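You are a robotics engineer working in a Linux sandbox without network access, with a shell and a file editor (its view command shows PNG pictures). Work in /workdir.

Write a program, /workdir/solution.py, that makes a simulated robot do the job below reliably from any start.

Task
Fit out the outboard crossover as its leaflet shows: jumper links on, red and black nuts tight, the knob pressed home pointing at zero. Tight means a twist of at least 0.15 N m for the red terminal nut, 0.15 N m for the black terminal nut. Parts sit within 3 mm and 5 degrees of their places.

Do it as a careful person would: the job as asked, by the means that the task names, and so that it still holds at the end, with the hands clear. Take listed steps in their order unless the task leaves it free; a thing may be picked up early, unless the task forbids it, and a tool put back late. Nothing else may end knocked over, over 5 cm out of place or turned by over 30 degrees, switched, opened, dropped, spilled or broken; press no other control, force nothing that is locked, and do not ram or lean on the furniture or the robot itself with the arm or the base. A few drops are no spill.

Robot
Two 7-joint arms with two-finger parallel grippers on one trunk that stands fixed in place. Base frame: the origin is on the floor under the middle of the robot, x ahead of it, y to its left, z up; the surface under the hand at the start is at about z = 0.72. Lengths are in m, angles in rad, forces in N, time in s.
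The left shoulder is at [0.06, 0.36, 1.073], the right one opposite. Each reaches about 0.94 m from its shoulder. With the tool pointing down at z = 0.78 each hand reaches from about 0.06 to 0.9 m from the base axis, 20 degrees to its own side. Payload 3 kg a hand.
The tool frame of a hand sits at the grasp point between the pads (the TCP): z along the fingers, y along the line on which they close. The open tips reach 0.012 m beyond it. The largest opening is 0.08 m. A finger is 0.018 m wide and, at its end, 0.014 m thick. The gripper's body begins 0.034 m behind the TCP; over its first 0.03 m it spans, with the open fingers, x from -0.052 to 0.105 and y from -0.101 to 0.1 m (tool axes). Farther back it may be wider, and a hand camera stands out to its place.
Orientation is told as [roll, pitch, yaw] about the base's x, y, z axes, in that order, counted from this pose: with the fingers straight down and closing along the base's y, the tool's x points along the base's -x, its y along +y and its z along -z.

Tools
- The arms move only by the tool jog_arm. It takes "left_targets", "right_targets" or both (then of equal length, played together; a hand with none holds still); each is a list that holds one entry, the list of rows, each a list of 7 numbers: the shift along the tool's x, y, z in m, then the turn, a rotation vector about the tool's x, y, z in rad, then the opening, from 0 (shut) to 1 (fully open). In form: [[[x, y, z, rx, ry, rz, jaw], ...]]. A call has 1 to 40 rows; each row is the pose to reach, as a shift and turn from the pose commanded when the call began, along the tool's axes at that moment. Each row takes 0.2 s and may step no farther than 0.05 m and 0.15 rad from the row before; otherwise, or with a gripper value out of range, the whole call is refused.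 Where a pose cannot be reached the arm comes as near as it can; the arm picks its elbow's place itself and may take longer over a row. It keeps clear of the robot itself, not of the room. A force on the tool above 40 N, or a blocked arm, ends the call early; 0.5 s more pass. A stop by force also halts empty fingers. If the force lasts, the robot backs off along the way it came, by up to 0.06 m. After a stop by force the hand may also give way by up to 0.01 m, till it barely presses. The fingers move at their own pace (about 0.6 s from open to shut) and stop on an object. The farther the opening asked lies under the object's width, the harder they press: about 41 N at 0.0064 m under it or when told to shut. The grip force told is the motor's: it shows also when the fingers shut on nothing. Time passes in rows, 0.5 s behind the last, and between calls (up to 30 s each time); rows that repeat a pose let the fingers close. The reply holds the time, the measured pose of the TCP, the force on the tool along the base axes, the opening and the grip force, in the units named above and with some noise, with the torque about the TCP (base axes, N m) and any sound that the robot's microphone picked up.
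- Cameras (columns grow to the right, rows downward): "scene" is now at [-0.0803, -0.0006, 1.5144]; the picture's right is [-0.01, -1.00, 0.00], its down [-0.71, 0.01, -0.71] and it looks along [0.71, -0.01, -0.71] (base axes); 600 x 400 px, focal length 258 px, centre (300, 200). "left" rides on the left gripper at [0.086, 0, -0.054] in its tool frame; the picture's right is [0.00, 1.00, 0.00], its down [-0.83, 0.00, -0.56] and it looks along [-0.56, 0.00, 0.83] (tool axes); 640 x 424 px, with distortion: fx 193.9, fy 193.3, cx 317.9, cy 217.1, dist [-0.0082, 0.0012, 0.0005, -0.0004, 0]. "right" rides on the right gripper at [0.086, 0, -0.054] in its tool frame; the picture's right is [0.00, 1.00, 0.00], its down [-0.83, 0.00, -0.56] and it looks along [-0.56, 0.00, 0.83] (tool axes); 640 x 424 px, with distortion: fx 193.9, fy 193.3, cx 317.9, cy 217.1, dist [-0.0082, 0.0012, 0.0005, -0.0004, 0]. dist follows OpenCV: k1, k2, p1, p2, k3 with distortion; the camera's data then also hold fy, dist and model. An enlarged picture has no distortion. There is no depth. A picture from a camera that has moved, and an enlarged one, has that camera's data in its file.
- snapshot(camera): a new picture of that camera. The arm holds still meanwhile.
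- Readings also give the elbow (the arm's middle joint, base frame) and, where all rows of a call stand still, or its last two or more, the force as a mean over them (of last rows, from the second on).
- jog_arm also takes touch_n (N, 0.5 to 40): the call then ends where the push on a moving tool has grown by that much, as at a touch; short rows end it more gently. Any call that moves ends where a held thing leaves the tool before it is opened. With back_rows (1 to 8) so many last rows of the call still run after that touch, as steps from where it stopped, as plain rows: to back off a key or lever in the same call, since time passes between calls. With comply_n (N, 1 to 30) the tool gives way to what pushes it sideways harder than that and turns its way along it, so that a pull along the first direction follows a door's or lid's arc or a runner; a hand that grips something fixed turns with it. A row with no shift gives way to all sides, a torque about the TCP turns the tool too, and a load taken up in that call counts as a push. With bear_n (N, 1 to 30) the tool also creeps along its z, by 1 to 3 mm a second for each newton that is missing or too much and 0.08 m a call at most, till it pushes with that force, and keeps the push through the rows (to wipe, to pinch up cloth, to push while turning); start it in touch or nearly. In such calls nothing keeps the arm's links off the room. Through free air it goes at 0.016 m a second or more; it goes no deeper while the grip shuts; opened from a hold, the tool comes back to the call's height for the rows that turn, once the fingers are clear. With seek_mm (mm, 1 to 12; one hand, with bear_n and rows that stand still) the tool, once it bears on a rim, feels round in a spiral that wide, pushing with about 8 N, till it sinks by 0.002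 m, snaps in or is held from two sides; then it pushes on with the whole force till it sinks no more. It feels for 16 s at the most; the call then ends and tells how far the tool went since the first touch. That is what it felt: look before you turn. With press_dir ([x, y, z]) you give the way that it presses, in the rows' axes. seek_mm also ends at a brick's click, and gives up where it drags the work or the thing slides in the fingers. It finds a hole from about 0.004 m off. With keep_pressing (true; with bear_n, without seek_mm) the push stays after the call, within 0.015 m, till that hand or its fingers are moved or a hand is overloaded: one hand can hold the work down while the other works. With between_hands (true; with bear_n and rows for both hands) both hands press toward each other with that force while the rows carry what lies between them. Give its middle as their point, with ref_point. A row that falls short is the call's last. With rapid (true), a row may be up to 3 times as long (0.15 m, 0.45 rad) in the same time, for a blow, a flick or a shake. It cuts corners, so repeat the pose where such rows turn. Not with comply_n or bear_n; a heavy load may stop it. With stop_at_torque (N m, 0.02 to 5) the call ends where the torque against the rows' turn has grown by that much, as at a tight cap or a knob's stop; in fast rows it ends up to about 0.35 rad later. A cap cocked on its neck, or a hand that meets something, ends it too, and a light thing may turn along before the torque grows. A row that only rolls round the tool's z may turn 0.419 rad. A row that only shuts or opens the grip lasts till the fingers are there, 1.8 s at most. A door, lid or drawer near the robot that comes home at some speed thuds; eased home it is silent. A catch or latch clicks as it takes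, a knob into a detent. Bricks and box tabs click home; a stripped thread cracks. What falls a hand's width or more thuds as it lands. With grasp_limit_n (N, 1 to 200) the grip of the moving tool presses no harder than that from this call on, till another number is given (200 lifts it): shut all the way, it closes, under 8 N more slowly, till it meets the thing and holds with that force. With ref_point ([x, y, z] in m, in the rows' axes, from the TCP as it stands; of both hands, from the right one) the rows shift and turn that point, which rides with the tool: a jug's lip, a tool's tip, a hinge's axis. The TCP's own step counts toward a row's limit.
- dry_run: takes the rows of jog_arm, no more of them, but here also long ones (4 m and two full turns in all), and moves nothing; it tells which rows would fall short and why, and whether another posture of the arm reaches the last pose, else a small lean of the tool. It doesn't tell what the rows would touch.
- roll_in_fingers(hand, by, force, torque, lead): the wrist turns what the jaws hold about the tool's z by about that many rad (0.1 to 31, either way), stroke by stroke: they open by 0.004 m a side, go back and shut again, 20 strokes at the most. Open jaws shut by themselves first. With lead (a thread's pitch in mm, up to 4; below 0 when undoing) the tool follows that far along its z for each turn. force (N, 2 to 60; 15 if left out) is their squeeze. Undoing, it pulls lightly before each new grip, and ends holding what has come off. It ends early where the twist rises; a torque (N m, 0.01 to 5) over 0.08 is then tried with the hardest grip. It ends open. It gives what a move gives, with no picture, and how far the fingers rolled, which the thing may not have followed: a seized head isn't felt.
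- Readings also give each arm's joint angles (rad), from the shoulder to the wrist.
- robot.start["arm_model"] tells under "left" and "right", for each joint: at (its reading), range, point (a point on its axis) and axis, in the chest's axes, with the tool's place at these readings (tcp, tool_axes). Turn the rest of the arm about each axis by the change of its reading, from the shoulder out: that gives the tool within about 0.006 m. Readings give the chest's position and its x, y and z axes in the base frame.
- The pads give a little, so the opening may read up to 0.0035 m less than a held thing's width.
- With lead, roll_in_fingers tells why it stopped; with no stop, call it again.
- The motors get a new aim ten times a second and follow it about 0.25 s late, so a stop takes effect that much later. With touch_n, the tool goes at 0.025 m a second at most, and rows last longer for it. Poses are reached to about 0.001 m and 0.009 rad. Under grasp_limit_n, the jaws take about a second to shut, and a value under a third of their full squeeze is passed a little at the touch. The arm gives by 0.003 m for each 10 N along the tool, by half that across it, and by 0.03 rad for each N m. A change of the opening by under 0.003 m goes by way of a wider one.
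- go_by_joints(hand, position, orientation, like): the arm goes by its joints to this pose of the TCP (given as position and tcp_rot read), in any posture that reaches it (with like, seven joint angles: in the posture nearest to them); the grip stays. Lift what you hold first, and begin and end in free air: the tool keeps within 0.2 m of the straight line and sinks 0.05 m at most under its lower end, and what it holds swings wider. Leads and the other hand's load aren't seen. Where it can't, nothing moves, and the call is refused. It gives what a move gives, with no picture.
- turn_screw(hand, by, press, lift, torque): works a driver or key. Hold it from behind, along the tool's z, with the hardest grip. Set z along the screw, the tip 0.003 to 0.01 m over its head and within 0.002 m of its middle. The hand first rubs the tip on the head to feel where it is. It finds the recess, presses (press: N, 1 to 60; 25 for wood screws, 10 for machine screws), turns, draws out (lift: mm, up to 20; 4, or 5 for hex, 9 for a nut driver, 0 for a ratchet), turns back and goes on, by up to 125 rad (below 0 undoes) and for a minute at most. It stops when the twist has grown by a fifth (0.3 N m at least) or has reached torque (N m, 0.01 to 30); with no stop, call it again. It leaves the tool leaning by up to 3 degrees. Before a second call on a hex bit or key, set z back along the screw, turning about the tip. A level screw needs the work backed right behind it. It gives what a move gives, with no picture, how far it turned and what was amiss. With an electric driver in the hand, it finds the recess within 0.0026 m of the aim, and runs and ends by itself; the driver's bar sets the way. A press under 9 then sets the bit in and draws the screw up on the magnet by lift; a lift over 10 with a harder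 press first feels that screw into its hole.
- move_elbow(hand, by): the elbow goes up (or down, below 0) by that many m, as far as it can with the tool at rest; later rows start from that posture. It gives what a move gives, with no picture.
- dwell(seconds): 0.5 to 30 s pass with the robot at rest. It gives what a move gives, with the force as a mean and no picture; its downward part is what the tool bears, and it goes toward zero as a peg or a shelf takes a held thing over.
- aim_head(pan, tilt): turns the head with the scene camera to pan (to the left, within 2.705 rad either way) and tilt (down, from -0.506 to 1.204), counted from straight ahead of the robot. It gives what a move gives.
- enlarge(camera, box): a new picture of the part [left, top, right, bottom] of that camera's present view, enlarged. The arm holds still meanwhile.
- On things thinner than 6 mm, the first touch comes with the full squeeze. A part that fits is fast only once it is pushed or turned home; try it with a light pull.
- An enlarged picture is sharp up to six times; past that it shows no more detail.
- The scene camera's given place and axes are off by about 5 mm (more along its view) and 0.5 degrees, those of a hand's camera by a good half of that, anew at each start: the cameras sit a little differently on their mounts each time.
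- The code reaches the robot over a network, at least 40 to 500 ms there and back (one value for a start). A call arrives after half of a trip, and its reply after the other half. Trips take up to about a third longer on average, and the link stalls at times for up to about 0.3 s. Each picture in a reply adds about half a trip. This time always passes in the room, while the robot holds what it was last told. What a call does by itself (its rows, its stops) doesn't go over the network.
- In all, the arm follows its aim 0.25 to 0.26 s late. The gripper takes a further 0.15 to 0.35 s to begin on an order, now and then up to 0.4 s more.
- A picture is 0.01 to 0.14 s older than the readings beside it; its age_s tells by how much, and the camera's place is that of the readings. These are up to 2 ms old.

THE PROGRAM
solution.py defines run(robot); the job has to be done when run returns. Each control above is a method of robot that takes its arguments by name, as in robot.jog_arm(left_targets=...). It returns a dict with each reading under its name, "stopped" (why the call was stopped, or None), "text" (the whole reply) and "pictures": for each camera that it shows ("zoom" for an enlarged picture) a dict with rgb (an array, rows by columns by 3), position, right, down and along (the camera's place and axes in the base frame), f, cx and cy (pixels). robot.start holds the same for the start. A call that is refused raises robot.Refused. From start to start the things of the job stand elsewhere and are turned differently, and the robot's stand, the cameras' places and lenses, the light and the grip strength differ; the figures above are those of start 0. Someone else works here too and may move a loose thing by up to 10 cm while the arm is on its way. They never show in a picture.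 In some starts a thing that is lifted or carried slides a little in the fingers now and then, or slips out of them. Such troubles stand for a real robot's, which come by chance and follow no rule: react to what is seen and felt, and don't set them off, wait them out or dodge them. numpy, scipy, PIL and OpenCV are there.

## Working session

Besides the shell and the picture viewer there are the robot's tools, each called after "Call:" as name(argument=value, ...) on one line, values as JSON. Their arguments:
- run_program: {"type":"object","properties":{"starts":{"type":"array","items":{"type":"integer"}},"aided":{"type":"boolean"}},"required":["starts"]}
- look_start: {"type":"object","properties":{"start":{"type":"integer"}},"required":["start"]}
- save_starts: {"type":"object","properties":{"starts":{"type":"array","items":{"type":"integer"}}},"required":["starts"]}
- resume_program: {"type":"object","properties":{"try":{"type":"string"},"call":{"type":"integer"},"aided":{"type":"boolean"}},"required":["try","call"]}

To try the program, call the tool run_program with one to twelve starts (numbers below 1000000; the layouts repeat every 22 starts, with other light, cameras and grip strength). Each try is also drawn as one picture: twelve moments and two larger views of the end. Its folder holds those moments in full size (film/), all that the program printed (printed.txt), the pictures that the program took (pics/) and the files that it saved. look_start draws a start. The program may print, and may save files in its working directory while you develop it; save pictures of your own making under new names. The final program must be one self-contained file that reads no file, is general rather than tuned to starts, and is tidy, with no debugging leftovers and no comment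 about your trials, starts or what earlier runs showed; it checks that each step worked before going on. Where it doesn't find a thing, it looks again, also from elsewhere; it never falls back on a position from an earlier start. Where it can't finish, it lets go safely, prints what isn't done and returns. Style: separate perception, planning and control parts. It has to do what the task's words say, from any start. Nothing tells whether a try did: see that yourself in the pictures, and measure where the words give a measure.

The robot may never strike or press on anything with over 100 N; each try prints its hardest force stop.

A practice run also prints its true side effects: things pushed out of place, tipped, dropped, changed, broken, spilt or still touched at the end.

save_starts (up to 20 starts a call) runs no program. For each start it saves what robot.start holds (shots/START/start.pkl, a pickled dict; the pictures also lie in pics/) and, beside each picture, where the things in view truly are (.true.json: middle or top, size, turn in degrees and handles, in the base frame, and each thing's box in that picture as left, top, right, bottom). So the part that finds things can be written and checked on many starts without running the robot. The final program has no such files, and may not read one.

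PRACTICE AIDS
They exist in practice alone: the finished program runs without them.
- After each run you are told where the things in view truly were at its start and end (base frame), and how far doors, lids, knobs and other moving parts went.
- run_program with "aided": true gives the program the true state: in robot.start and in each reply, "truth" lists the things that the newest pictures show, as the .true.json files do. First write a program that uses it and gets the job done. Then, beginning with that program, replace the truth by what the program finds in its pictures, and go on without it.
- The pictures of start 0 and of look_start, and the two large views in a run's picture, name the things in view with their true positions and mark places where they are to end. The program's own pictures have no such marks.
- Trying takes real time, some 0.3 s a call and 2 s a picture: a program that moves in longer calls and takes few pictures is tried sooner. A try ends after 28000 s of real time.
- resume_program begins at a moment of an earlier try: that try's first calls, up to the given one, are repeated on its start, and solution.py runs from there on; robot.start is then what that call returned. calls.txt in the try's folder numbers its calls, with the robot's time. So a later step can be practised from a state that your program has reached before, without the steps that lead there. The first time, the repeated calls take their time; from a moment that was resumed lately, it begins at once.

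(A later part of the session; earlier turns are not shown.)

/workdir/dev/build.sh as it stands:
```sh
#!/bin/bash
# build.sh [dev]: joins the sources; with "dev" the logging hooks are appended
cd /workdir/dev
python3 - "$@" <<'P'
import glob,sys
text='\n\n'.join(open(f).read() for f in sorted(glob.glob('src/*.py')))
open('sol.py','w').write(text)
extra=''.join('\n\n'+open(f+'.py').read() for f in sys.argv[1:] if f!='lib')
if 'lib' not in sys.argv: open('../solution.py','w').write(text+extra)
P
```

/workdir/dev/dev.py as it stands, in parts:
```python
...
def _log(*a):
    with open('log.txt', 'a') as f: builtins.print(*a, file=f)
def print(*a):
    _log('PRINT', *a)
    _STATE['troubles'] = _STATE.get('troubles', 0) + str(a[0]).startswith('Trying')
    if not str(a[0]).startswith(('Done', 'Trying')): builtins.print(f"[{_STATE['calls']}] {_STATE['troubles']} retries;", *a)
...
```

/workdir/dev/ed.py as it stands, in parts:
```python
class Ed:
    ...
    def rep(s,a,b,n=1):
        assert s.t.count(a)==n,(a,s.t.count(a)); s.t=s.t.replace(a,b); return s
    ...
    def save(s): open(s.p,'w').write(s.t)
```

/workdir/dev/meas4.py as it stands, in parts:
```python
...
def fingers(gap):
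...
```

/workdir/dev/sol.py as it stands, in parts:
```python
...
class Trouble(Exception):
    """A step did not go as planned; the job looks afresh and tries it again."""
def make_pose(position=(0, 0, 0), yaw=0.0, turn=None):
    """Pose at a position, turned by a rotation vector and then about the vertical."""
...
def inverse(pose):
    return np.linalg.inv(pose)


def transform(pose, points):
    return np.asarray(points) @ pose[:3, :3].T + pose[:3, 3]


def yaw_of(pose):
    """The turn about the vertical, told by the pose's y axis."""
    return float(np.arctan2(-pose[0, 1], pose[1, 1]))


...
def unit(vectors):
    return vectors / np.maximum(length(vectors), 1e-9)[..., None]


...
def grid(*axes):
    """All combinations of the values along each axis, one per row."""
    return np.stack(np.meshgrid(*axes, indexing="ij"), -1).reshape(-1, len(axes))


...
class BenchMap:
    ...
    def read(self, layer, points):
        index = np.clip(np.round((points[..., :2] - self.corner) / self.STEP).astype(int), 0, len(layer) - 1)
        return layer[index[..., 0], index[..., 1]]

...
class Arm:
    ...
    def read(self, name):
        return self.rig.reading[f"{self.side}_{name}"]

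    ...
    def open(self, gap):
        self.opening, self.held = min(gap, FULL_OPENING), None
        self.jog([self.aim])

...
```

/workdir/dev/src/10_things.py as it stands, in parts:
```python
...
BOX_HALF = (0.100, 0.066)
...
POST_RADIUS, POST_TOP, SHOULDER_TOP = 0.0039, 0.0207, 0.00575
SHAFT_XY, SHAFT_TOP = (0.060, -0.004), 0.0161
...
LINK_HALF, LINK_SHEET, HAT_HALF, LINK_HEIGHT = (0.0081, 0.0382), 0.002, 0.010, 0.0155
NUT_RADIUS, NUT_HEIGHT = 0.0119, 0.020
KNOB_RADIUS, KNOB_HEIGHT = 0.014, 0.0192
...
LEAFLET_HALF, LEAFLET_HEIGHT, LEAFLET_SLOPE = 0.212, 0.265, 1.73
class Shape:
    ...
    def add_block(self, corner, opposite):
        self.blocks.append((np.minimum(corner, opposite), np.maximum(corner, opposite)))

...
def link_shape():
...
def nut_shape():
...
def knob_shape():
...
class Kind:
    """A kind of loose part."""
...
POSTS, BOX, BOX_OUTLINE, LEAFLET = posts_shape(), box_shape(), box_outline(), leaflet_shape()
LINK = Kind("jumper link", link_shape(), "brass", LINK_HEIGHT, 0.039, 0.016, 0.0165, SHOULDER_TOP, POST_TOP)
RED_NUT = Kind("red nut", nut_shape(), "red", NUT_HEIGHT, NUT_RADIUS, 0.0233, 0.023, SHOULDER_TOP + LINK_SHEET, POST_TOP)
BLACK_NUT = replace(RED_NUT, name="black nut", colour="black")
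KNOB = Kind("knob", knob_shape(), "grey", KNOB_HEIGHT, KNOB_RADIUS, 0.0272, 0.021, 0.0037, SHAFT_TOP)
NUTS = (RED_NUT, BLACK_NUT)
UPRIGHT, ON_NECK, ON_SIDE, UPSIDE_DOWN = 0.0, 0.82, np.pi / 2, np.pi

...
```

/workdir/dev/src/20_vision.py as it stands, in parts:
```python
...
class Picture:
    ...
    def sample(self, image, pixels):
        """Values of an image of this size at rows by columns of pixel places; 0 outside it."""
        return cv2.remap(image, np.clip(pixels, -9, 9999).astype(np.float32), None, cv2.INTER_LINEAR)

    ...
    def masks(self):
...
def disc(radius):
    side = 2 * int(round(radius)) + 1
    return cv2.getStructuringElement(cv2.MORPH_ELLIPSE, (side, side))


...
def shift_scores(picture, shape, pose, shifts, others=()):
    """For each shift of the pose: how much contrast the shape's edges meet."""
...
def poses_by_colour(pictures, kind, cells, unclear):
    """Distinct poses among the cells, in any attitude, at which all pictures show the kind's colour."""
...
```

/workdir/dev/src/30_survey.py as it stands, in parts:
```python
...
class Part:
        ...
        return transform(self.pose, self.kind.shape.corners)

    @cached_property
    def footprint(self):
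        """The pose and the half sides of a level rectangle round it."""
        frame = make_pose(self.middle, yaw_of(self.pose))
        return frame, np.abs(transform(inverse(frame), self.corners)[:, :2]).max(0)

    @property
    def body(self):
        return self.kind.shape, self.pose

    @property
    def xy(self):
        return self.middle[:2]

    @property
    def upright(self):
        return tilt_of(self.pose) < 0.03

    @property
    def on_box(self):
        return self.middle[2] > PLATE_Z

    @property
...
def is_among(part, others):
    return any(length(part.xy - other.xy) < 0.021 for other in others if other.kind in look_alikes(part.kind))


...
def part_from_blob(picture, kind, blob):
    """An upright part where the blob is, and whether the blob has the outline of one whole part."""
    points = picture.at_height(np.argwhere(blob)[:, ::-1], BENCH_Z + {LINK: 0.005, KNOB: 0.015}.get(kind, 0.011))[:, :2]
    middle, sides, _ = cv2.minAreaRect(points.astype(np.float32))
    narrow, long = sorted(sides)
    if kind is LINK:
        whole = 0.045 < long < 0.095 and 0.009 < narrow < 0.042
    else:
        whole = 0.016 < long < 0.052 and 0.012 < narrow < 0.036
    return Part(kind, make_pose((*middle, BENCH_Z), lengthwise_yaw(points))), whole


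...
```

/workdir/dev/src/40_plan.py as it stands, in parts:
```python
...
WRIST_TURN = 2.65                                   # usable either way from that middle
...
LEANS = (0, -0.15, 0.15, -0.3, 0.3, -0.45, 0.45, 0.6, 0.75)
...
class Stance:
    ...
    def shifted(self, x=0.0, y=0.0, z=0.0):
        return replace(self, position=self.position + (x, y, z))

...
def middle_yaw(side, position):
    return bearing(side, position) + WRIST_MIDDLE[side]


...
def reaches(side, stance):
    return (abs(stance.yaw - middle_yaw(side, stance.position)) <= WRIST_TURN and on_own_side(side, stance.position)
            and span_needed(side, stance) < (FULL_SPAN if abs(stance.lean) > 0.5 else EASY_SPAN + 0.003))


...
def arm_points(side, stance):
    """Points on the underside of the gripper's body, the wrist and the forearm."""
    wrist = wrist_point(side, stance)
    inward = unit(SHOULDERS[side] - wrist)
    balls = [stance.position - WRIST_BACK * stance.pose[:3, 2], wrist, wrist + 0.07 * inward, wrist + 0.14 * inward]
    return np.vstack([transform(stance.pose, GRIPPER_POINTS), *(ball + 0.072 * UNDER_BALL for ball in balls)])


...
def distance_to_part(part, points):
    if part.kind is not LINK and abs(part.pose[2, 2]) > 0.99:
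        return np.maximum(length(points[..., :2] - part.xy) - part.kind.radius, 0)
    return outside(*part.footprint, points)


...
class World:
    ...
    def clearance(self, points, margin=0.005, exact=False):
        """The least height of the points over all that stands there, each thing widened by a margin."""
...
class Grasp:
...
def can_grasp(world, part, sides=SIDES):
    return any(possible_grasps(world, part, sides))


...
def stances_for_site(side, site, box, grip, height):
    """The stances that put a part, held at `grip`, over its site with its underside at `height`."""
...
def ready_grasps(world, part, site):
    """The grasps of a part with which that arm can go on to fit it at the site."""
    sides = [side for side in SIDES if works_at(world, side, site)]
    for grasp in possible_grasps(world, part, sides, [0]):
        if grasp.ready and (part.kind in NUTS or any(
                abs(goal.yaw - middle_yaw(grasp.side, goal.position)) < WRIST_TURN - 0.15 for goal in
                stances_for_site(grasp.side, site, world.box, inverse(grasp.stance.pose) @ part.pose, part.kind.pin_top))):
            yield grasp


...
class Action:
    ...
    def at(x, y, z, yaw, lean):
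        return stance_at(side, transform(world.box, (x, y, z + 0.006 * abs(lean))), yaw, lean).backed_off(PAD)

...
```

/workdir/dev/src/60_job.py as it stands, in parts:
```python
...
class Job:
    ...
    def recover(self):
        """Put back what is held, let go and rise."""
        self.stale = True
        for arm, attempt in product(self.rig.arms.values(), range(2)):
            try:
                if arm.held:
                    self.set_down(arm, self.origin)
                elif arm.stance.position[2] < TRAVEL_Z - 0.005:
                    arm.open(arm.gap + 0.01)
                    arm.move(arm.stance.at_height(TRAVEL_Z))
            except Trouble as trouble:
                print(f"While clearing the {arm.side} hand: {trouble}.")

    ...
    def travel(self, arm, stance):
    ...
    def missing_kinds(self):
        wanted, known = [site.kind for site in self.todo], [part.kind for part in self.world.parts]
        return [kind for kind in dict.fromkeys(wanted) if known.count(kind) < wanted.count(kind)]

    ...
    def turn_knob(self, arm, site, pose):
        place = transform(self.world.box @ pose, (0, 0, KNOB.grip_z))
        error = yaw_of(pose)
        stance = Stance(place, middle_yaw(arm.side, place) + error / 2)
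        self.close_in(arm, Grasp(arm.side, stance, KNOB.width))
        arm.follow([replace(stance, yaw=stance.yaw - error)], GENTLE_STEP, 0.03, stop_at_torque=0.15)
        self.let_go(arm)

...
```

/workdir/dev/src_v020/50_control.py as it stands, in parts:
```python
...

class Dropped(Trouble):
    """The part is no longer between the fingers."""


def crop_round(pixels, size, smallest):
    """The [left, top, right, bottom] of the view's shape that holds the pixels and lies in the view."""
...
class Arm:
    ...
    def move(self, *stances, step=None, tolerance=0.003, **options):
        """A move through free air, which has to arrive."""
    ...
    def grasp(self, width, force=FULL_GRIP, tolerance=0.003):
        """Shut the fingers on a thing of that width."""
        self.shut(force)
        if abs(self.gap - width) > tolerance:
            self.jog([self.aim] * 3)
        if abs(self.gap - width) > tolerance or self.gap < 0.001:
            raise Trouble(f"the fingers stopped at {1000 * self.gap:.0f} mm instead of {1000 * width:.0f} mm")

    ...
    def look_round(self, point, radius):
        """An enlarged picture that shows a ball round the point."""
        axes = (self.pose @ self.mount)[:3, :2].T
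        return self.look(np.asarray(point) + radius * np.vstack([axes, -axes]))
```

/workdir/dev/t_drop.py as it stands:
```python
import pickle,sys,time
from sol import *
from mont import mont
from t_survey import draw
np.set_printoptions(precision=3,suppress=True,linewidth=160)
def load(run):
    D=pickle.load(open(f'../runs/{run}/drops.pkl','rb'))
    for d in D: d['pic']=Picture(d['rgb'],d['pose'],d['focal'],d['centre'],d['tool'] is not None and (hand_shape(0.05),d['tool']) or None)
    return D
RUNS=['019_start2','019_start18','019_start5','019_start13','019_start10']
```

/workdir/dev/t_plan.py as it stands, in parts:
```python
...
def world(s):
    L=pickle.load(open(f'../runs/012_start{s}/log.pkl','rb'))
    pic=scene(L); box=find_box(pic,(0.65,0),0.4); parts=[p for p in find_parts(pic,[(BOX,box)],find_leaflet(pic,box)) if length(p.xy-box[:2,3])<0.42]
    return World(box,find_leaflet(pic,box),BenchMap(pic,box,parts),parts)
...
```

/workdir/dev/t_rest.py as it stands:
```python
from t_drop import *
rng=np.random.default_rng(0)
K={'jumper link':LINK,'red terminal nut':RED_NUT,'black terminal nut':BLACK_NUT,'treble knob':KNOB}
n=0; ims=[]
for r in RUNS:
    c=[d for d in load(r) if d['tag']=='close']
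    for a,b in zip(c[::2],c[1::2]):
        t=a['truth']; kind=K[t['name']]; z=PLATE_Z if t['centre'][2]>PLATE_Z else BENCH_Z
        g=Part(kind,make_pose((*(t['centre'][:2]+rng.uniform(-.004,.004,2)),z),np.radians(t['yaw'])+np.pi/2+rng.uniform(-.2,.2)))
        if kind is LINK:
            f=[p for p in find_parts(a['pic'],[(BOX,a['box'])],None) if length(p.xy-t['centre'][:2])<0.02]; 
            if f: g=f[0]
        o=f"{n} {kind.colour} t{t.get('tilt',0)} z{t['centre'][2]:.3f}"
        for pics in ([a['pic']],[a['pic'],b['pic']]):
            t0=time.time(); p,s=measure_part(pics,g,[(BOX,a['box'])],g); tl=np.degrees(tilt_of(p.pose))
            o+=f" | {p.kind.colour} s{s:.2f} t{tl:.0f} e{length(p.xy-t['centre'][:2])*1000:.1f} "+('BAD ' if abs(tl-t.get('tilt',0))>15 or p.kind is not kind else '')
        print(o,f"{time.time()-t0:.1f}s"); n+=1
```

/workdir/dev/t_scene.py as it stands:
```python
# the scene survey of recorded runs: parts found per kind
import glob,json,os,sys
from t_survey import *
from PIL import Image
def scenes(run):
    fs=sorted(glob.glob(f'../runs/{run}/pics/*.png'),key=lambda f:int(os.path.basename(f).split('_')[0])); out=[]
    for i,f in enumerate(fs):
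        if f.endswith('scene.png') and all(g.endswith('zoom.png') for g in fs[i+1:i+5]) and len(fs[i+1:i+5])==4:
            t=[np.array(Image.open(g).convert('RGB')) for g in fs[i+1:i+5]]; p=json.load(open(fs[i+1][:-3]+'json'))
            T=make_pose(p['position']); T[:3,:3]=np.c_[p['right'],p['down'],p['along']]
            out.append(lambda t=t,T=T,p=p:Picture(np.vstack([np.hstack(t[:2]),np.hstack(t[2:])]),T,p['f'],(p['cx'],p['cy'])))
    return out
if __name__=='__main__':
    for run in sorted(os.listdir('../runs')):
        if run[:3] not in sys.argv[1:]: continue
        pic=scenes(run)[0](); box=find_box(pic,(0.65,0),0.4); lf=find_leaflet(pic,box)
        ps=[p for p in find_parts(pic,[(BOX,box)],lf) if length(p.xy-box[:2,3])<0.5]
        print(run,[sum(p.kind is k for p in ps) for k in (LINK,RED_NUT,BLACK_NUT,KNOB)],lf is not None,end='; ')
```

```bash
cd /workdir/dev; sed -n 271,540p src/60_job.py
```

```text
        if support < 0.5:
            self.mirages.append(part)
            raise Trouble(f"the {part.kind.name} is not where it was seen")
        self.note_part(found)
        self.note_finds(pictures[-1], leftovers=True)

    def choose_action(self):
        """The next action, planned on a part that has just been measured, as have its close neighbours."""
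        world, kind = self.world, self.todo[0].kind
        for _ in range(12):
            action = plan_action(world, self.todo)
            doubtful = [part for part in world.parts if not part.measured and (
                action.part and distance_to_part(action.part, part.corners).min() < 0.015 if action else part.kind is kind)]
            if action and not self.rig.arms[action.grasp.side].calibrated:
                self.take(action.grasp.side)
            elif action and action.part in doubtful:
                self.examine(self.take(action.grasp.side), action.part, action.grasp)
            elif doubtful:
                self.examine(self.take(action.grasp.side if action else self.nearer_side(doubtful[0].xy)), doubtful[0])
            elif action:
                self.in_vain = 0
                return action
            else:
                break
        self.in_vain, self.mirages, world.failed = self.in_vain + 1, [], []
        raise Trouble(f"no {kind.name} is to be had")

    def inspect(self, arm, site):
        """The pose in the box's frame of the part on a site, or None if the site is bare."""
        for _ in range(3):
            place = site.pose(self.world.box)[:3, 3]
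            stance = nearest_upright(arm.side, Stance(np.array([*place[:2], TRAVEL_Z + 0.01]), arm.stance.yaw))
            self.travel(arm, stance_at(arm.side, stance.position, stance.yaw))
            if self.track_box(arm, [(site.kind.shape, site.pose(self.world.box))]):
                picture = arm.look_round(place + (0, 0, 0.012), 0.045 if site.kind is LINK else 0.026)
                return measure_on_site(picture, site, self.world.box, self.world.fitted)
        raise Trouble("the box cannot be measured")

    # ---- handling loose things

    def close_in(self, arm, grasp):
        """Come down on a thing and grasp it."""
        arm.opening = grasp.opening
        try:
            self.travel(arm, grasp.stance.backed_off(0.03))
            if arm.feel(grasp.stance, TOUCH) and arm.error(grasp.stance) > 0.003:
                raise Trouble("the fingers met something on the way down")
            arm.move(grasp.stance, tolerance=0.001)
            if grasp.width:
                arm.grasp(grasp.width)
        except Trouble:
            self.world.failed.append(grasp.stance)
            raise
        for part in self.world.parts:
            part.measured = False

    def draw_back(self, arm):
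        arm.open(arm.gap + 0.01 * (arm.gap > 0.001))
        arm.move(arm.stance.backed_off(0.03), step=0.015)

    def pick_up(self, arm, part, grasp):
        self.close_in(arm, grasp)
        arm.held, self.origin = part.moved(inverse(grasp.stance.pose)), grasp.stance
        self.world.parts.remove(part)
        if part.on_box and arm.feel(grasp.stance.shifted(z=0.015), 8):
            arm.open(grasp.opening)
            raise Trouble(f"the {part.kind.name} is caught on the box")

    def set_down(self, arm, stance):
        self.travel(arm, stance.shifted(z=CARRY_GAP))
        arm.feel(stance.shifted(z=-0.002), 3)
        self.draw_back(arm)

    def move_part(self, arm, action):
        """Carry a part to another place on the bench, tipping it on the way if it has fallen."""
        self.pick_up(arm, action.part, action.grasp)
        self.set_down(arm, action.goal)
        self.note_part(settled(carried(action.part, action.grasp.stance, action.goal)))

    def measure_box(self, arm):
        self.travel(arm, self.view_stance(arm, self.world.box[:3, 3], PLATE_Z + 0.1))
        self.track_box(arm)

    def slide_box(self, arm, action):
        world, grasp, planned = self.world, action.grasp, self.world.box
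        self.measure_box(arm)
        if length(world.box[:3, 3] - planned[:3, 3]) > 0.01:
            return
        start = stance_of(arm.side, world.box @ inverse(planned) @ grasp.stance.pose)
        shift = action.goal.position - grasp.stance.position
        slack = unit(shift) * (0.007 if grasp.width else 0.018)     # by which the box lags behind the hand
        self.close_in(arm, replace(grasp, stance=start))
        arm.feel(start.shifted(*(shift + slack)), SLIDING_FORCE, 0.005)
        world.box = make_pose((*(arm.stance.position - start.position - slack)[:2], 0)) @ world.box
        self.draw_back(arm)
        self.measure_box(arm)
        if length(world.box[:3, 3] - planned[:3, 3]) < length(shift) / 2:
            world.failed.append(grasp.stance)
            raise Trouble("the box would not slide")

    # ---- fitting

    def stance_over(self, arm, site, height):
        """The stance nearest to the present yaw that holds the part over its site."""
        stances = stances_for_site(arm.side, site, self.world.box, arm.held.pose, height)
        if site.kind in NUTS:
            stances = [stance for stance in stances if stance.yaw > middle_yaw(arm.side, stance.position) + 0.4]
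        if not stances:
            raise Trouble(f"the place for {site.name} is out of reach")
        return min(stances, key=lambda stance: abs(stance.yaw - arm.stance.yaw))

    def line_up(self, arm, site):
        """Bring the held part just over its post or shaft, measuring the box and the part in the fingers."""
        kind = site.kind
        for _ in range(4):
            self.travel(arm, self.stance_over(arm, site, kind.pin_top + 0.012))
            if not self.track_box(arm, [(kind.shape, arm.pose @ arm.held.pose)]):
                continue
            picture = arm.look_round(transform(arm.pose @ arm.held.pose, (0, 0, 0.005)), 0.036 if kind is LINK else 0.022)
            grip = measure_held(picture, kind, arm.pose, arm.held.pose)
            if grip is None or tilt_of(FINGERS_DOWN @ grip) > (0.06 if kind in NUTS else 0.15):
                raise Trouble(f"the {kind.name} has turned in the fingers")
            arm.held = Part(kind, grip)
            stance = self.stance_over(arm, site, kind.pin_top + 0.012)
            if arm.error(stance) < 0.005:
                return arm.move(stance, stance.shifted(z=-0.009), step=GENTLE_STEP, tolerance=0.0007, touch_n=TOUCH)
        raise Trouble(f"the {kind.name} cannot be lined up")

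    def put_on(self, arm, site):
        """Lower the held part onto its site, and keep hold of it."""
        kind = site.kind

        def went_on():
            return (arm.pose @ arm.held.pose)[2, 3] - PLATE_Z < kind.pin_top - 0.003

        self.begun = site
        for attempt in range(3):
            self.line_up(arm, site)
            arm.feel(arm.stance.shifted(z=kind.seat_z - kind.pin_top - 0.006), TOUCH, 0.002)
            if not went_on() and attempt:
                arm.jog([arm.aim] * 2, bear_n=6, seek_mm=3)
            if went_on():
                return
            arm.move(arm.stance.shifted(z=0.012), step=0.01)
        raise Trouble(f"the {kind.name} does not go on")

    def resume(self, site):
        """Go on with a site at which work was broken off."""
        arm = self.take(self.nearer_side(site.pose(self.world.box)[:3, 3]))
        if self.inspect(arm, site) is None:
            self.begun = None
        else:
            self.make_fast(arm, site)
            self.stale = True

    def make_fast(self, arm, site):
        """Seat the part that is on its site, and check that it sits right."""
        kind = site.kind
        for _ in range(3):
            tight = self.screw_on(arm, site) if kind in NUTS else True
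            if arm.held:
                if kind is KNOB:
                    arm.feel(arm.stance.shifted(z=-0.016), 12, 0.002)
                self.let_go(arm)
            pose = self.inspect(arm, site)
            if pose is None:
                raise Trouble(f"{site.name} is not in its place")
            high = pose[2, 3] - kind.seat_z > SEAT_TOLERANCE or tilt_of(pose) > 0.035
            askew = kind is KNOB and abs(yaw_of(pose)) > POINTER_TOLERANCE
            if tight and not high and not askew:
                self.world.fitted.append(site)
                print(f"Done: {site.name}.")
                return
            if high and kind not in NUTS:
                self.press(arm, site, pose)
            elif askew:
                self.turn_knob(arm, site, pose)
        raise Trouble(f"{site.name} does not sit right")

    def let_go(self, arm):
        arm.open(arm.gap + 0.01)
        arm.move(arm.stance.at_height(TRAVEL_Z), step=0.015)

    def press(self, arm, site, pose):
        """Press a link or the knob home with the shut fingers."""
        top = transform(self.world.box @ pose, (0, 0, site.kind.height + FINGERTIP))
        stance = stance_at(arm.side, top, arm.stance.yaw)
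        arm.opening = 0.0
        self.travel(arm, stance.shifted(z=0.008))
        arm.feel(stance.shifted(z=site.kind.seat_z - pose[2, 3] - 0.008), 20, 0.002)
        self.let_go(arm)

    def turn_knob(self, arm, site, pose):
        place = transform(self.world.box @ pose, (0, 0, KNOB.grip_z))
        error = yaw_of(pose)
        stance = Stance(place, middle_yaw(arm.side, place) + error / 2)
        self.close_in(arm, Grasp(arm.side, stance, KNOB.width))
        arm.follow([replace(stance, yaw=stance.yaw - error)], GENTLE_STEP, 0.03, stop_at_torque=0.15)
        self.let_go(arm)

    def screw_on(self, arm, site):
        """Run a nut down its post and tighten it; whether it took the torque."""
        place = np.array([*site.pose(self.world.box)[:2, 3], RUNNING_Z])
        first, last = middle_yaw(arm.side, place) + np.array([1, -1]) * (WRIST_TURN - 0.05)
        start = Stance(place + (0, 0, STROKE_SINK), first)
        if arm.held:
            arm.held = None
            self.stroke(arm, replace(arm.stance, lean=0.0), last)
        else:
            arm.opening = site.kind.width + NUT_PLAY
            self.travel(arm, start.shifted(z=0.02))
            if arm.feel(start, TOUCH):
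                raise Trouble(f"the fingers do not go round {site.name}")
        for count in range(MOST_STROKES):
            self.swing_back(arm, start)
            arm.grasp(site.kind.width, RUNNING_GRIP)
            snug = self.stroke(arm, start, last)
            tight = (snug or count >= USUAL_STROKES) and self.tighten(arm, site, place)
            if tight:
                break
        self.let_go(arm)
        return tight

    def swing_back(self, arm, stance):
        """Turn the open fingers round a nut, well above the link, and lower them to a stance."""
        raised = stance.at_height(RUNNING_Z + STROKE_RISE)
        arm.move(replace(raised, yaw=arm.stance.yaw), raised, stance, step=0.006, tolerance=0.001)

    def stroke(self, arm, start, yaw):
        """Turn the gripped nut until the hand has that yaw, and open; whether the nut came to sit snug."""
        end = replace(start.shifted(z=-STROKE_SINK), yaw=yaw)
        stopped = arm.follow([start, end], GENTLE_STEP, stop_at_torque=SNUG_TORQUE)
        arm.open(arm.gap + NUT_PLAY)
        return stopped is not None

    def tighten(self, arm, site, place):
        """One slow stroke with a deep, hard grip, across the link; whether the torque was reached."""
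        across = middle_yaw(arm.side, place)
        across += wrap(2 * (yaw_of(self.world.box) + np.pi / 2 - across)) / 2
        start = Stance(np.array([*place[:2], TIGHTENING_Z]), across + 0.6)
        self.swing_back(arm, start)
        arm.grasp(site.kind.width)
        torque = float(np.clip(TORQUE_PER_GRIP * arm.read("grasp_force"), *TIGHT_TORQUES))
        stopped = arm.follow([replace(start, yaw=across - 0.6)], GENTLE_STEP, 0.035, stop_at_torque=torque)
        arm.open(site.kind.width + NUT_PLAY)
        return "torque" in (stopped or "")


def run(robot):
    job = Job(robot)
    try:
        job.run()
    finally:
        job.finish()
```

```bash
cd /workdir/dev; ./build.sh lib; nproc; (time python3 t_rest.py 2>&1 | tail -8) 2>&1; (python3 t_scene.py 020 021 2>&1 | tail -24)
```

```text
2
26 brass t0 z0.728 | brass s0.89 t0 e0.6  | brass s0.88 t0 e0.3  2.1s
27 black t180 z0.730 | black s0.73 t180 e0.4  | black s0.77 t180 e0.3  7.6s
28 red t47 z0.790 | red s0.96 t47 e1.0  | red s0.91 t47 e0.8  3.6s
29 black t0 z0.788 | black s0.79 t0 e0.4  | black s0.73 t0 e0.5  14.9s
30 red t180 z0.730 | red s0.73 t180 e0.1  | red s0.76 t180 e0.1  5.2s
31 grey t86 z0.734 | grey s0.91 t86 e0.3  | grey s0.85 t86 e0.1  3.0s
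32 brass t0 z0.728 | brass s0.95 t0 e0.1  | brass s0.81 t0 e0.2  2.1s
33 brass t0 z0.728 | brass s0.80 t0 e0.4  | brass s0.82 t0 e0.5  1.8s

real	3m33.813s
user	3m42.287s
sys	0m5.851s
020_start0 [2, 2, 2, 1] True; 020_start1 [2, 2, 2, 1] True; 020_start10 [2, 2, 2, 1] True; 020_start14 [2, 2, 2, 1] True; 020_start3 [2, 2, 2, 1] True; 020_start7 [2, 2, 2, 1] True; 021_start13 [2, 2, 2, 1] True; 021_start17 [2, 2, 2, 1] True; 021_start2 [2, 2, 2, 1] True; 021_start5 [2, 2, 2, 1] True; 021_start8 [2, 2, 2, 1] True; 021_start9 [2, 2, 2, 1] True; 
```

```bash
cd /workdir/dev; cat > unused.py <<'P'
import ast,re,sys
src=open('sol.py').read()
tree=ast.parse(src)
names=set()
for n in ast.walk(tree):
    if isinstance(n,(ast.FunctionDef,ast.ClassDef)): names.add(n.name)
    if isinstance(n,ast.Import):
        for a in n.names: names.add(a.asname or a.name)
    if isinstance(n,ast.ImportFrom):
        for a in n.names: names.add(a.asname or a.name)
for n in tree.body:
    if isinstance(n,ast.Assign):
        for t in n.targets:
            for m in ast.walk(t):
                if isinstance(m,ast.Name): names.add(m.id)
for nm in sorted(names):
    c=len(re.findall(r'\b'+nm+r'\b',src))
    if c<2: print('unused',nm)
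# unused locals / params
for f in ast.walk(tree):
    if isinstance(f,ast.FunctionDef):
        st={m.id for m in ast.walk(f) if isinstance(m,ast.Name) and isinstance(m.ctx,ast.Store)}|{a.arg for a in f.args.args}
        ld={m.id for m in ast.walk(f) if isinstance(m,ast.Name) and isinstance(m.ctx,ast.Load)}
        u=st-ld-{'_','self'}
        if u: print('locals',f.name,u)
import builtins
defined=names|set(dir(builtins))
for f in ast.walk(tree):
    if isinstance(f,(ast.FunctionDef,ast.Lambda)):
        defined|={a.arg for a in f.args.args}
        if f.args.vararg: defined.add(f.args.vararg.arg)
        if f.args.kwarg: defined.add(f.args.kwarg.arg)
        defined|={a.arg for a in f.args.kwonlyargs}
    if isinstance(f,ast.Name) and isinstance(f.ctx,ast.Store): defined.add(f.id)
    if isinstance(f,ast.ExceptHandler) and f.name: defined.add(f.name)
for m in ast.walk(tree):
    if isinstance(m,ast.Name) and isinstance(m.ctx,ast.Load) and m.id not in defined: print('undefined',m.id,m.lineno)
L=src.split('\n')
print('lines',len(L),'over120',sum(len(l)>120 for l in L),'max',max(map(len,L)))
P
python3 unused.py; awk 'length>120 {print FILENAME":"FNR": "length}' src/*.py | wc -l; cat drop.py; cat dev.py
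```

```text
locals recover {'attempt'}
locals turn_knob {'site'}
lines 2207 over120 19 max 132
19
# ---- development hook: lets go of carried parts, to exercise the recovery
_DROP = dict(rng=None, left={LINK: 2, RED_NUT: 1, BLACK_NUT: 1, KNOB: 2}, on=False, pending=None)
_follow = Arm.follow
def _dropping_follow(self, stances, step, *a, **k):
    if _DROP['rng'] is None: _DROP['rng'] = np.random.default_rng(int(abs(self.rig.robot.start['left_position'][0]) * 1e6) + DROP_SEED)
    rng = _DROP['rng']
    if self.held and _DROP['on'] and len(stances) > 4 and _DROP['left'][self.held.kind] > 0 and rng.random() < 0.75:
        _DROP['left'][self.held.kind] -= 1
        n = max(2, int(len(stances) * rng.uniform(0.55, 0.97)))
        _follow(self, stances[:n], step, *a, **k)
        name = self.held.kind.name; self.open(self.gap + 0.008); self.shut()
        _DROP['pending'] = name
        raise Dropped(f'DEV let go of the {name}')
    return _follow(self, stances, step, *a, **k)
Arm.follow = _dropping_follow
_line_up = Job.line_up
def _flagged(self, arm, site):
    _DROP['on'] = True
    try: return _line_up(self, arm, site)
    finally: _DROP['on'] = False
Job.line_up = _flagged
_call2 = Rig.call
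def _truth_call(self, control, **k):
    r = _call2(self, control, **k)
    for t in r.get('truth') or []:
        if any(w in t['name'] for w in ('link', 'nut', 'knob')):
            _META.append(dict(truth=t, at=_STATE['calls']))
    if control == 'snapshot' and r.get('truth'):
        _log('    TRUTH ' + '; '.join(f"{t['name'].split()[0]} {np.round(t['centre'], 3)} t{t.get('tilt', 0)}" for t in r['truth'] if any(w in t['name'] for w in ('link', 'nut', 'knob'))))
    return r
Rig.call = _truth_call
DROP_SEED = 0
# ---- development hooks (not part of the program)
import pickle, time, traceback, builtins
np.set_printoptions(precision=4, suppress=True, linewidth=220)
_T0 = time.time(); _META = []; _STATE = {'pics': 0, 'calls': 0, 'time': 0}
def _log(*a):
    with open('log.txt', 'a') as f: builtins.print(*a, file=f)
def print(*a):
    _log('PRINT', *a)
    _STATE['troubles'] = _STATE.get('troubles', 0) + str(a[0]).startswith('Trying')
    if not str(a[0]).startswith(('Done', 'Trying')): builtins.print(f"[{_STATE['calls']}] {_STATE['troubles']} retries;", *a)
def _desc(T):
    return 'None' if T is None else f"{(T[:3,3]*1000).round(1)} yaw {np.degrees(yaw_of(T)):.1f} tilt {np.degrees(min(tilt_of(T), np.pi-tilt_of(T))):.1f}"
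_call = Rig.call
def _logged_call(self, control, **k):
    r = _call(self, control, **k); _STATE['calls'] += 1
    if 'pictures' in r and 'zoom' in (r['pictures'] or {}): _STATE['pics'] += 1
    if control in ('jog_arm', 'go_by_joints'):
        side = k.get('hand') or ('left' if 'left_targets' in k else 'right'); a = self.arms[side]; s = stance_of(side, a.pose)
        opt = {n: v for n, v in k.items() if 'targets' not in n} if control == 'jog_arm' else 'GO'; rows = k.get(side + '_targets', [[]])[0]
        _log(f"  {_STATE['calls']} t{r['time']:.0f} {side[0]} n{len(rows)} {opt or ''} p{(s.position*1000).round(1)} y{s.yaw:.2f} l{s.lean:.2f} q{a.read('joint angles')[2]:.1f} gap{a.gap*1000:.1f} g{a.read('grasp_force'):.0f} F{a.read('contact_force')} T{a.read('ft_torque')[2]} {r['stopped'] or ''} {r.get('heard') or ''}")
    return r
Rig.call = _logged_call
_look = Arm.look
def _logged_look(self, points):
    p = _look(self, points); p.index = _STATE['calls']
    _META.append(dict(call=p.index, n=_STATE['pics'], pose=p.pose, focal=p.focal, centre=p.centre + 0.5, gap=self.gap, tool=self.pose, side=self.side))
    return p
Arm.look = _logged_look
_fit = fit_shape
def fit_shape(pictures, shape, pose, *a, **k):
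    f = _fit(pictures, shape, pose, *a, **k)
    name = {id(BOX): 'box', id(LINK.shape): 'link', id(RED_NUT.shape): 'nut', id(KNOB.shape): 'knob'}.get(id(shape))
    if name == 'box' or k.get('axes') is not None or len(a) > 3: _log(f"    fit {name} pic{getattr(pictures[0], 'index', 'S')} s{f.support:.2f} n{f.found} {_desc(f.pose)}")
    _META.append(dict(fit=name, call=getattr(pictures[0], 'index', None), pose=f.pose, start=pose, support=f.support))
    return f
def _trace(owner, name, show=None):
    fn = getattr(owner, name) if owner else globals()[name]
    def wrapped(*a, **k):
        if owner: _log(f"> {name} {[x.name if isinstance(x, Site) else x.side if isinstance(x, Arm) else x.kind.name if isinstance(x, Part) else '' for x in a[1:3]]} call {_STATE['calls']} real {time.time()-_T0:.0f}")
        r = fn(*a, **k)
        if show: _log(f"    = {name} {show(r, a)}")
        return r
    setattr(owner, name, wrapped) if owner else globals().__setitem__(name, wrapped)
for _n in [n for n in vars(Job) if callable(vars(Job)[n]) and n not in ('__init__', 'run', 'advance', 'travel', 'park', 'take', 'nearer_side', 'view_stance', 'note_part', 'stance_over', 'close_in', 'let_go', 'track_box', 'read_scene', 'choose_action', 'calibrate', 'missing_kinds', 'note_finds', 'note_stray', 'draw_back', 'swing_back', 'stroke', 'measure_box')]: _trace(Job, _n)
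_trace(Job, 'read_scene', lambda r, a: f"box {_desc(a[0].world.box)} leaflet {_desc(a[0].world.leaflet)} " + ' '.join(f"{p.kind.colour}{p.xy.round(3)}" for p in a[0].world.parts))
_trace(Job, 'calibrate', lambda r, a: _desc(inverse(HAND_MOUNT) @ a[1].mount))
_trace(None, 'measure_held', lambda r, a: _desc(r) + ' from ' + _desc(a[3]))
_trace(None, 'measure_part', lambda r, a: f'{len(a[0])} views {r[0].kind.name} s{r[1]:.2f} mid {(r[0].middle*1000).round(1)} yaw {np.degrees(yaw_of(r[0].pose)):.0f} tilt {np.degrees(tilt_of(r[0].pose)):.0f}')
_trace(None, 'find_on_box', lambda r, a: f'{a[3].name} ' + (f'{r.middle.round(3)} tilt {np.degrees(tilt_of(r.pose)):.0f}' if r else 'None'))
_trace(None, 'measure_on_site', lambda r, a: _desc(r))
_trace(None, 'plan_action', lambda r, a: r and f"{r.grasp.side} {r.part and r.part.kind.name} {r.site and r.site.name} goal {r.goal and (r.goal.position, round(r.goal.yaw,2), r.goal.lean)} at {r.grasp.stance.position} y{r.grasp.stance.yaw:.2f} l{r.grasp.stance.lean} w{r.grasp.width} play{r.grasp.play}")
_run = run
def run(robot):
    try: _run(robot)
    except Exception: _log(traceback.format_exc()); raise
    finally: pickle.dump(_META, open('meta.pkl', 'wb')); _log('real', round(time.time() - _T0), _STATE)
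```

```bash
cd /workdir/dev; cp -r src src_v023; awk 'length>120 {print FILENAME":"FNR": "$0}' src/*.py; cat ed.py; cat lg.sh ev.sh
```

```text
src/10_things.py:141:         shape.add_block((x - 0.003, -LEAFLET_HALF, x * LEAFLET_SLOPE), (x + 0.006, LEAFLET_HALF, x * LEAFLET_SLOPE + 0.005))
src/10_things.py:209: RED_NUT = Kind("red nut", nut_shape(), "red", NUT_HEIGHT, NUT_RADIUS, 0.0233, 0.023, SHOULDER_TOP + LINK_SHEET, POST_TOP)
src/30_survey.py:109:             starts = [make_pose(back * unit(pose[:3, 3] - picture.eye)) @ pose for back in np.linspace(-0.014, 0.014, 5)]
src/30_survey.py:117:         return make_pose(0.004 * values[:3], turn=0.01 * values[3:6]), seen[0][1] @ make_pose((*values[6:8], 0), values[8])
src/30_survey.py:198:     return part if part.on_box and (np.abs(transform(inverse(box), part.middle)[:2]) < np.add(BOX_HALF, 0.004)).all() else None
src/30_survey.py:204:     return transform(pose, grid(*(np.arange(-side, side, 0.002) for side in half), heights)).reshape(-1, len(heights), 3)
src/30_survey.py:243:     """The best plausible fit in any attitude, from the poses and then from the best fits tipped and flipped; or None."""
src/30_survey.py:258:     yaws = yaw_of(guess.pose) + np.linspace(-0.3, 0.3, 7) if kind is LINK else np.arange(12 if lying else 1) * np.pi / 12
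src/30_survey.py:263:     scores = np.array([sum(shift_scores(picture, kind.shape, pose, shifts, blockers) for picture in pictures) for pose in poses])
src/30_survey.py:308:         poses = poses + poses_by_colour(pictures, kind, cells, [(POSTS, others[0][1]), *others[1:]] if guess.on_box else others)
src/30_survey.py:343:         green = cv2.morphologyEx(picture.sample(picture.masks["bench"].astype(np.uint8), pixels), cv2.MORPH_OPEN, disc(3))
src/40_plan.py:326:                 stances_for_site(grasp.side, site, world.box, inverse(grasp.stance.pose) @ part.pose, part.kind.pin_top))):
src/40_plan.py:501:             yield from (Grasp(side, at(x, 0, 0.017, yaw_of(world.box) + np.pi / 2 + flip, lean), LINK.width, cost=abs(lean))
src/40_plan.py:521:         if all(reaches(grasp.side, stance) and then.clearance(arm_points(grasp.side, stance)) > 0.004 for then, stance in ends):
src/40_plan.py:533:     cut_off = [part for part in world.parts if not part.on_box and not can_grasp(after, part) and can_grasp(world, part)]
src/60_job.py:189:             if within and not is_among(part, rough + self.mirages) and (not leftovers or part.kind in self.missing_kinds()):
src/60_job.py:268:             self.travel(arm, replace(stance, yaw=stance.yaw + np.copysign(1.6, middle_yaw(arm.side, stance.position) - stance.yaw)))
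src/60_job.py:283:                 action.part and distance_to_part(action.part, part.corners).min() < 0.015 if action else part.kind is kind)]
src/60_job.py:389:             picture = arm.look_round(transform(arm.pose @ arm.held.pose, (0, 0, 0.005)), 0.036 if kind is LINK else 0.022)
class Ed:
    def __init__(s,p): s.p='src/'+p; s.t=open(s.p).read()
    def rep(s,a,b,n=1):
        assert s.t.count(a)==n,(a,s.t.count(a)); s.t=s.t.replace(a,b); return s
    def between(s,a,b,new):
        assert s.t.count(a)==1,(a,s.t.count(a))
        i=s.t.index(a); j=len(s.t) if b is None else s.t.index(b,i+1); s.t=s.t[:i]+new+s.t[j:]; return s
    def save(s): open(s.p,'w').write(s.t)
#!/bin/bash
# lg.sh RUN FROM TO [width]
awk -v a=$2 -v b=$3 '/^  [0-9]+ t/{n=$1} /^> .* call [0-9]+/{for(i=1;i<=NF;i++) if($i=="call") n=$(i+1)} n>=a && n<=b' /workdir/runs/$1/log.txt | sed -e "s/'grasp_limit_n'/gl/; s/'stop_at_torque'/sat/; s/'touch_n'/tn/; s/stopped in row/STOP/; s/(left hand): //; s/(right hand): //; s/; the commanded pose is now the measured one\.*//; s/the push on the tool.*/touch/; s/the torque against.*/torque/" -e 's/  */ /g' | cut -c1-${4:-170}
#!/bin/bash
# ev.sh RUN FROM TO [width]: events only
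./lg.sh $1 $2 $3 400 | grep -E "PRINT|TRUTH|= (measure_part|find_on_box|plan_action|measure_on_site|measure_held)|^> (search|resume|slide|press|turn)" | sed -E "/TRUTH/ s/(; )?[a-z]+ \[[^]]*0.(73|728|729|792|796) *\] t0//g" | sed 's/np.float64//g; s/array//; s/Trying again: //; s/measure_//' | cut -c1-${4:-190}
```

```bash
cd /workdir/dev; cat > e1.py <<'P'
from ed import Ed
e=Ed('10_things.py')
e.rep('''        shape.add_block((x - 0.003, -LEAFLET_HALF, x * LEAFLET_SLOPE), (x + 0.006, LEAFLET_HALF, x * LEAFLET_SLOPE + 0.005))
''','''        z = x * LEAFLET_SLOPE
        shape.add_block((x - 0.003, -LEAFLET_HALF, z), (x + 0.006, LEAFLET_HALF, z + 0.005))
''')
e.rep('''LINK = Kind("jumper link", link_shape(), "brass", LINK_HEIGHT, 0.039, 0.016, 0.0165, SHOULDER_TOP, POST_TOP)
RED_NUT = Kind("red nut", nut_shape(), "red", NUT_HEIGHT, NUT_RADIUS, 0.0233, 0.023, SHOULDER_TOP + LINK_SHEET, POST_TOP)
''','''LINK = Kind("jumper link", link_shape(), "brass", LINK_HEIGHT, radius=0.039,
            width=0.016, grip_z=0.0165, seat_z=SHOULDER_TOP, pin_top=POST_TOP)
RED_NUT = Kind("red nut", nut_shape(), "red", NUT_HEIGHT, NUT_RADIUS,
               width=0.0233, grip_z=0.023, seat_z=SHOULDER_TOP + LINK_SHEET, pin_top=POST_TOP)
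''')
e.rep('''KNOB = Kind("knob", knob_shape(), "grey", KNOB_HEIGHT, KNOB_RADIUS, 0.0272, 0.021, 0.0037, SHAFT_TOP)
''','''KNOB = Kind("knob", knob_shape(), "grey", KNOB_HEIGHT, KNOB_RADIUS,
            width=0.0272, grip_z=0.021, seat_z=0.0037, pin_top=SHAFT_TOP)
''')
e.save()

e=Ed('30_survey.py')
e.rep('''            starts = [make_pose(back * unit(pose[:3, 3] - picture.eye)) @ pose for back in np.linspace(-0.014, 0.014, 5)]
''','''            sight = unit(pose[:3, 3] - picture.eye)
            starts = [make_pose(back * sight) @ pose for back in np.linspace(-0.014, 0.014, 5)]
''')
e.rep('''        return make_pose(0.004 * values[:3], turn=0.01 * values[3:6]), seen[0][1] @ make_pose((*values[6:8], 0), values[8])
''','''        return (make_pose(0.004 * values[:3], turn=0.01 * values[3:6]),
                seen[0][1] @ make_pose((*values[6:8], 0), values[8]))
''')
e.rep('''    return part if part.on_box and (np.abs(transform(inverse(box), part.middle)[:2]) < np.add(BOX_HALF, 0.004)).all() else None
''','''    over_box = (np.abs(transform(inverse(box), part.middle)[:2]) < np.add(BOX_HALF, 0.004)).all()
    return part if part.on_box and over_box else None
''')
e.rep('''    return transform(pose, grid(*(np.arange(-side, side, 0.002) for side in half), heights)).reshape(-1, len(heights), 3)
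''','''    points = grid(*(np.arange(-side, side, 0.002) for side in half), heights)
    return transform(pose, points).reshape(-1, len(heights), 3)
''')
e.rep('''"""The best plausible fit in any attitude, from the poses and then from the best fits tipped and flipped; or None."""''',
      '''"""The best plausible fit in any attitude, or None: from the poses, then from the best fits tipped and flipped."""''')
e.rep('''    yaws = yaw_of(guess.pose) + np.linspace(-0.3, 0.3, 7) if kind is LINK else np.arange(12 if lying else 1) * np.pi / 12
''','''    if kind is LINK:
        yaws = yaw_of(guess.pose) + np.linspace(-0.3, 0.3, 7)
    else:
        yaws = np.arange(12 if lying else 1) * np.pi / 12
''')
e.rep('''    scores = np.array([sum(shift_scores(picture, kind.shape, pose, shifts, blockers) for picture in pictures) for pose in poses])
''','''    scores = np.array([sum(shift_scores(picture, kind.shape, pose, shifts, blockers) for picture in pictures)
                       for pose in poses])
''')
e.rep('''        poses = poses + poses_by_colour(pictures, kind, cells, [(POSTS, others[0][1]), *others[1:]] if guess.on_box else others)
''','''        unclear = [(POSTS, others[0][1]), *others[1:]] if guess.on_box else others
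        poses = poses + poses_by_colour(pictures, kind, cells, unclear)
''')
e.rep('''        green = cv2.morphologyEx(picture.sample(picture.masks["bench"].astype(np.uint8), pixels), cv2.MORPH_OPEN, disc(3))
''','''        green = picture.sample(picture.masks["bench"].astype(np.uint8), pixels)
        green = cv2.morphologyEx(green, cv2.MORPH_OPEN, disc(3))
''')
e.save()

e=Ed('40_plan.py')
e.rep('''        if grasp.ready and (part.kind in NUTS or any(
                abs(goal.yaw - middle_yaw(grasp.side, goal.position)) < WRIST_TURN - 0.15 for goal in
                stances_for_site(grasp.side, site, world.box, inverse(grasp.stance.pose) @ part.pose, part.kind.pin_top))):
            yield grasp
''','''        grip = inverse(grasp.stance.pose) @ part.pose
        if grasp.ready and (part.kind in NUTS or any(
                abs(goal.yaw - middle_yaw(grasp.side, goal.position)) < WRIST_TURN - 0.15
                for goal in stances_for_site(grasp.side, site, world.box, grip, part.kind.pin_top))):
            yield grasp
''')
e.rep('''            yield from (Grasp(side, at(x, 0, 0.017, yaw_of(world.box) + np.pi / 2 + flip, lean), LINK.width, cost=abs(lean))
                        for lean in LEANS)
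''','''            across = yaw_of(world.box) + np.pi / 2 + flip
            yield from (Grasp(side, at(x, 0, 0.017, across, lean), LINK.width, cost=abs(lean)) for lean in LEANS)
''')
e.rep('''        if all(reaches(grasp.side, stance) and then.clearance(arm_points(grasp.side, stance)) > 0.004 for then, stance in ends):
''','''        if all(reaches(grasp.side, stance) and then.clearance(arm_points(grasp.side, stance)) > 0.004
               for then, stance in ends):
''')
e.rep('''    cut_off = [part for part in world.parts if not part.on_box and not can_grasp(after, part) and can_grasp(world, part)]
''','''    cut_off = [part for part in world.parts
               if not part.on_box and not can_grasp(after, part) and can_grasp(world, part)]
''')
e.save()

e=Ed('50_control.py')
e.rep('''class Dropped(Trouble):
    """The part is no longer between the fingers."""


''','')
e.rep('raise Dropped(','raise Trouble(')
e.save()

e=Ed('60_job.py')
e.rep('''            if within and not is_among(part, rough + self.mirages) and (not leftovers or part.kind in self.missing_kinds()):
''','''            sought = not leftovers or part.kind in self.missing_kinds()
            if within and sought and not is_among(part, rough + self.mirages):
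''')
e.rep('''            self.travel(arm, replace(stance, yaw=stance.yaw + np.copysign(1.6, middle_yaw(arm.side, stance.position) - stance.yaw)))
''','''            turn = np.copysign(1.6, middle_yaw(arm.side, stance.position) - stance.yaw)
            self.travel(arm, replace(stance, yaw=stance.yaw + turn))
''')
e.rep('''            doubtful = [part for part in world.parts if not part.measured and (
                action.part and distance_to_part(action.part, part.corners).min() < 0.015 if action else part.kind is kind)]
''','''            doubtful = [part for part in world.parts
                        if not part.measured and (action.concerns(part) if action else part.kind is kind)]
''')
e.rep('''            picture = arm.look_round(transform(arm.pose @ arm.held.pose, (0, 0, 0.005)), 0.036 if kind is LINK else 0.022)
''','''            place = transform(arm.pose @ arm.held.pose, (0, 0, 0.005))
            picture = arm.look_round(place, 0.036 if kind is LINK else 0.022)
''')
e.rep("for arm, attempt in product(self.rig.arms.values(), range(2)):","for arm, _ in product(self.rig.arms.values(), range(2)):")
e.rep("self.turn_knob(arm, site, pose)","self.turn_knob(arm, pose)")
e.rep('''    def turn_knob(self, arm, site, pose):
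''','''    def turn_knob(self, arm, pose):
        """Turn the seated knob until it points at zero."""
''')
e.save()

e=Ed('40_plan.py')
e.rep('''    @property
    def cost(self):
        return self.grasp.cost

''','''    @property
    def cost(self):
        return self.grasp.cost

    def concerns(self, part):
        """Whether the part is the one to be handled, or lies close beside it."""
        return self.part is not None and distance_to_part(self.part, part.corners).min() < 0.015

''')
e.save()
P
python3 e1.py && sed -i 's/raise Dropped/raise Trouble/' drop.py && ./build.sh lib && python3 unused.py
cat > faults.py <<'P'
# ---- development hook: makes the program err on purpose, to exercise its fallbacks
_F = dict(box=1, knob=1, off={LINK: 2, RED_NUT: 2, BLACK_NUT: 0, KNOB: 0})
_find_box = find_box
def find_box(picture, *a, **k):
    if picture.hand is None and _F['box'] > 0:
        _F['box'] -= 1; _log('PRINT DEV scene box withheld'); return None
    return _find_box(picture, *a, **k)
_measure_held = measure_held
def measure_held(picture, kind, tool, grip):
    g = _measure_held(picture, kind, tool, grip)
    if g is not None and kind is KNOB and _F['knob']:
        g = g @ make_pose(yaw=np.radians(KNOB_ERROR))
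    return g
_line_up0 = Job.line_up
def _off_line_up(self, arm, site):
    _line_up0(self, arm, site)
    if _F['off'][site.kind] > 0:
        _F['off'][site.kind] -= 1; _log('PRINT DEV offset')
        arm.move(arm.stance.shifted(x=0.002, y=0.001), tolerance=0.0007)
Job.line_up = _off_line_up
KNOB_ERROR = 5
P
./build.sh dev faults
```

```text
lines 2228 over120 0 max 120
```

Call:
run_program(starts=[0,7], aided=true)

```text
start 0: the program ran to its end; ended at 3160 s after 1466 calls; force stops 0; side effects: none; picture: runs/024_start0/film.png
truly, at the start (base frame, m): outboard crossover middle [0.811, 0.126, 0.759], turned -70.0 degrees; jumper link middle [0.621, 0.168, 0.728], turned -125.0 degrees; jumper link middle [0.799, 0.29, 0.728], turned 100.0 degrees; red terminal nut middle [0.686, -0.155, 0.73], turned 112.0 degrees; red terminal nut middle [0.753, -0.029, 0.73], turned 115.0 degrees; black terminal nut middle [0.809, -0.056, 0.73], turned -109.0 degrees; black terminal nut middle [0.652, -0.076, 0.73], turned 40.0 degrees; treble knob middle [0.592, 0.248, 0.729], turned 66.0 degrees; grille peg middle [0.63, -0.407, 0.755], turned -90.0 degrees; grille peg middle [0.63, -0.449, 0.755], turned -90.0 degrees; grille peg middle [0.63, -0.491, 0.755], turned -90.0 degrees; peg block middle [0.63, -0.47, 0.73], turned -90.0 degrees; slatted grille middle [0.8, -0.435, 0.725], turned -90.0 degrees; grille peg middle [0.63, -0.533, 0.755], turned -90.0 degrees
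truly, at the end (base frame, m): outboard crossover middle [0.705, 0.12, 0.759], turned -58.0 degrees; jumper link middle [0.669, 0.177, 0.792], turned -59.0 degrees; jumper link middle [0.702, 0.125, 0.792], turned 122.0 degrees; red terminal nut middle [0.644, 0.161, 0.796], turned -158.0 degrees; red terminal nut middle [0.693, 0.193, 0.796], turned -170.0 degrees; black terminal nut middle [0.727, 0.14, 0.796], turned -89.0 degrees; black terminal nut middle [0.678, 0.109, 0.796], turned 101.0 degrees; treble knob middle [0.734, 0.067, 0.791], turned -60.0 degrees
[1466] 12 retries; All parts are fitted.

start 7: the program ran to its end; ended at 1671 s after 892 calls; force stops 0; side effects: none; picture: runs/024_start7/film.png
truly, at the start (base frame, m): outboard crossover middle [0.557, 0.094, 0.759], turned 70.0 degrees; jumper link middle [0.402, 0.215, 0.728], turned -79.0 degrees; jumper link middle [0.371, -0.05, 0.728], turned 8.0 degrees; red terminal nut middle [0.689, -0.05, 0.73], turned 162.0 degrees; red terminal nut middle [0.872, 0.187, 0.73], turned -82.0 degrees; black terminal nut middle [0.748, 0.163, 0.73], turned -110.0 degrees; black terminal nut middle [0.77, -0.045, 0.73], turned -160.0 degrees; treble knob middle [0.452, -0.12, 0.729], turned 22.0 degrees; leaflet middle [0.578, 0.378, 0.853], turned 5.0 degrees
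truly, at the end (base frame, m): outboard crossover middle [0.565, 0.084, 0.759], turned 75.0 degrees; jumper link middle [0.563, 0.078, 0.792], turned -105.0 degrees; jumper link middle [0.547, 0.019, 0.792], turned 74.0 degrees; red terminal nut middle [0.519, 0.026, 0.796], turned -110.0 degrees; red terminal nut middle [0.575, 0.01, 0.796], turned -94.0 degrees; black terminal nut middle [0.591, 0.07, 0.796], turned -146.0 degrees; black terminal nut middle [0.535, 0.085, 0.796], turned -88.0 degrees; treble knob middle [0.584, 0.14, 0.79], turned 74.0 degrees; leaflet middle [0.578, 0.378, 0.853], turned 5.0 degrees
[892] 5 retries; All parts are fitted.
```

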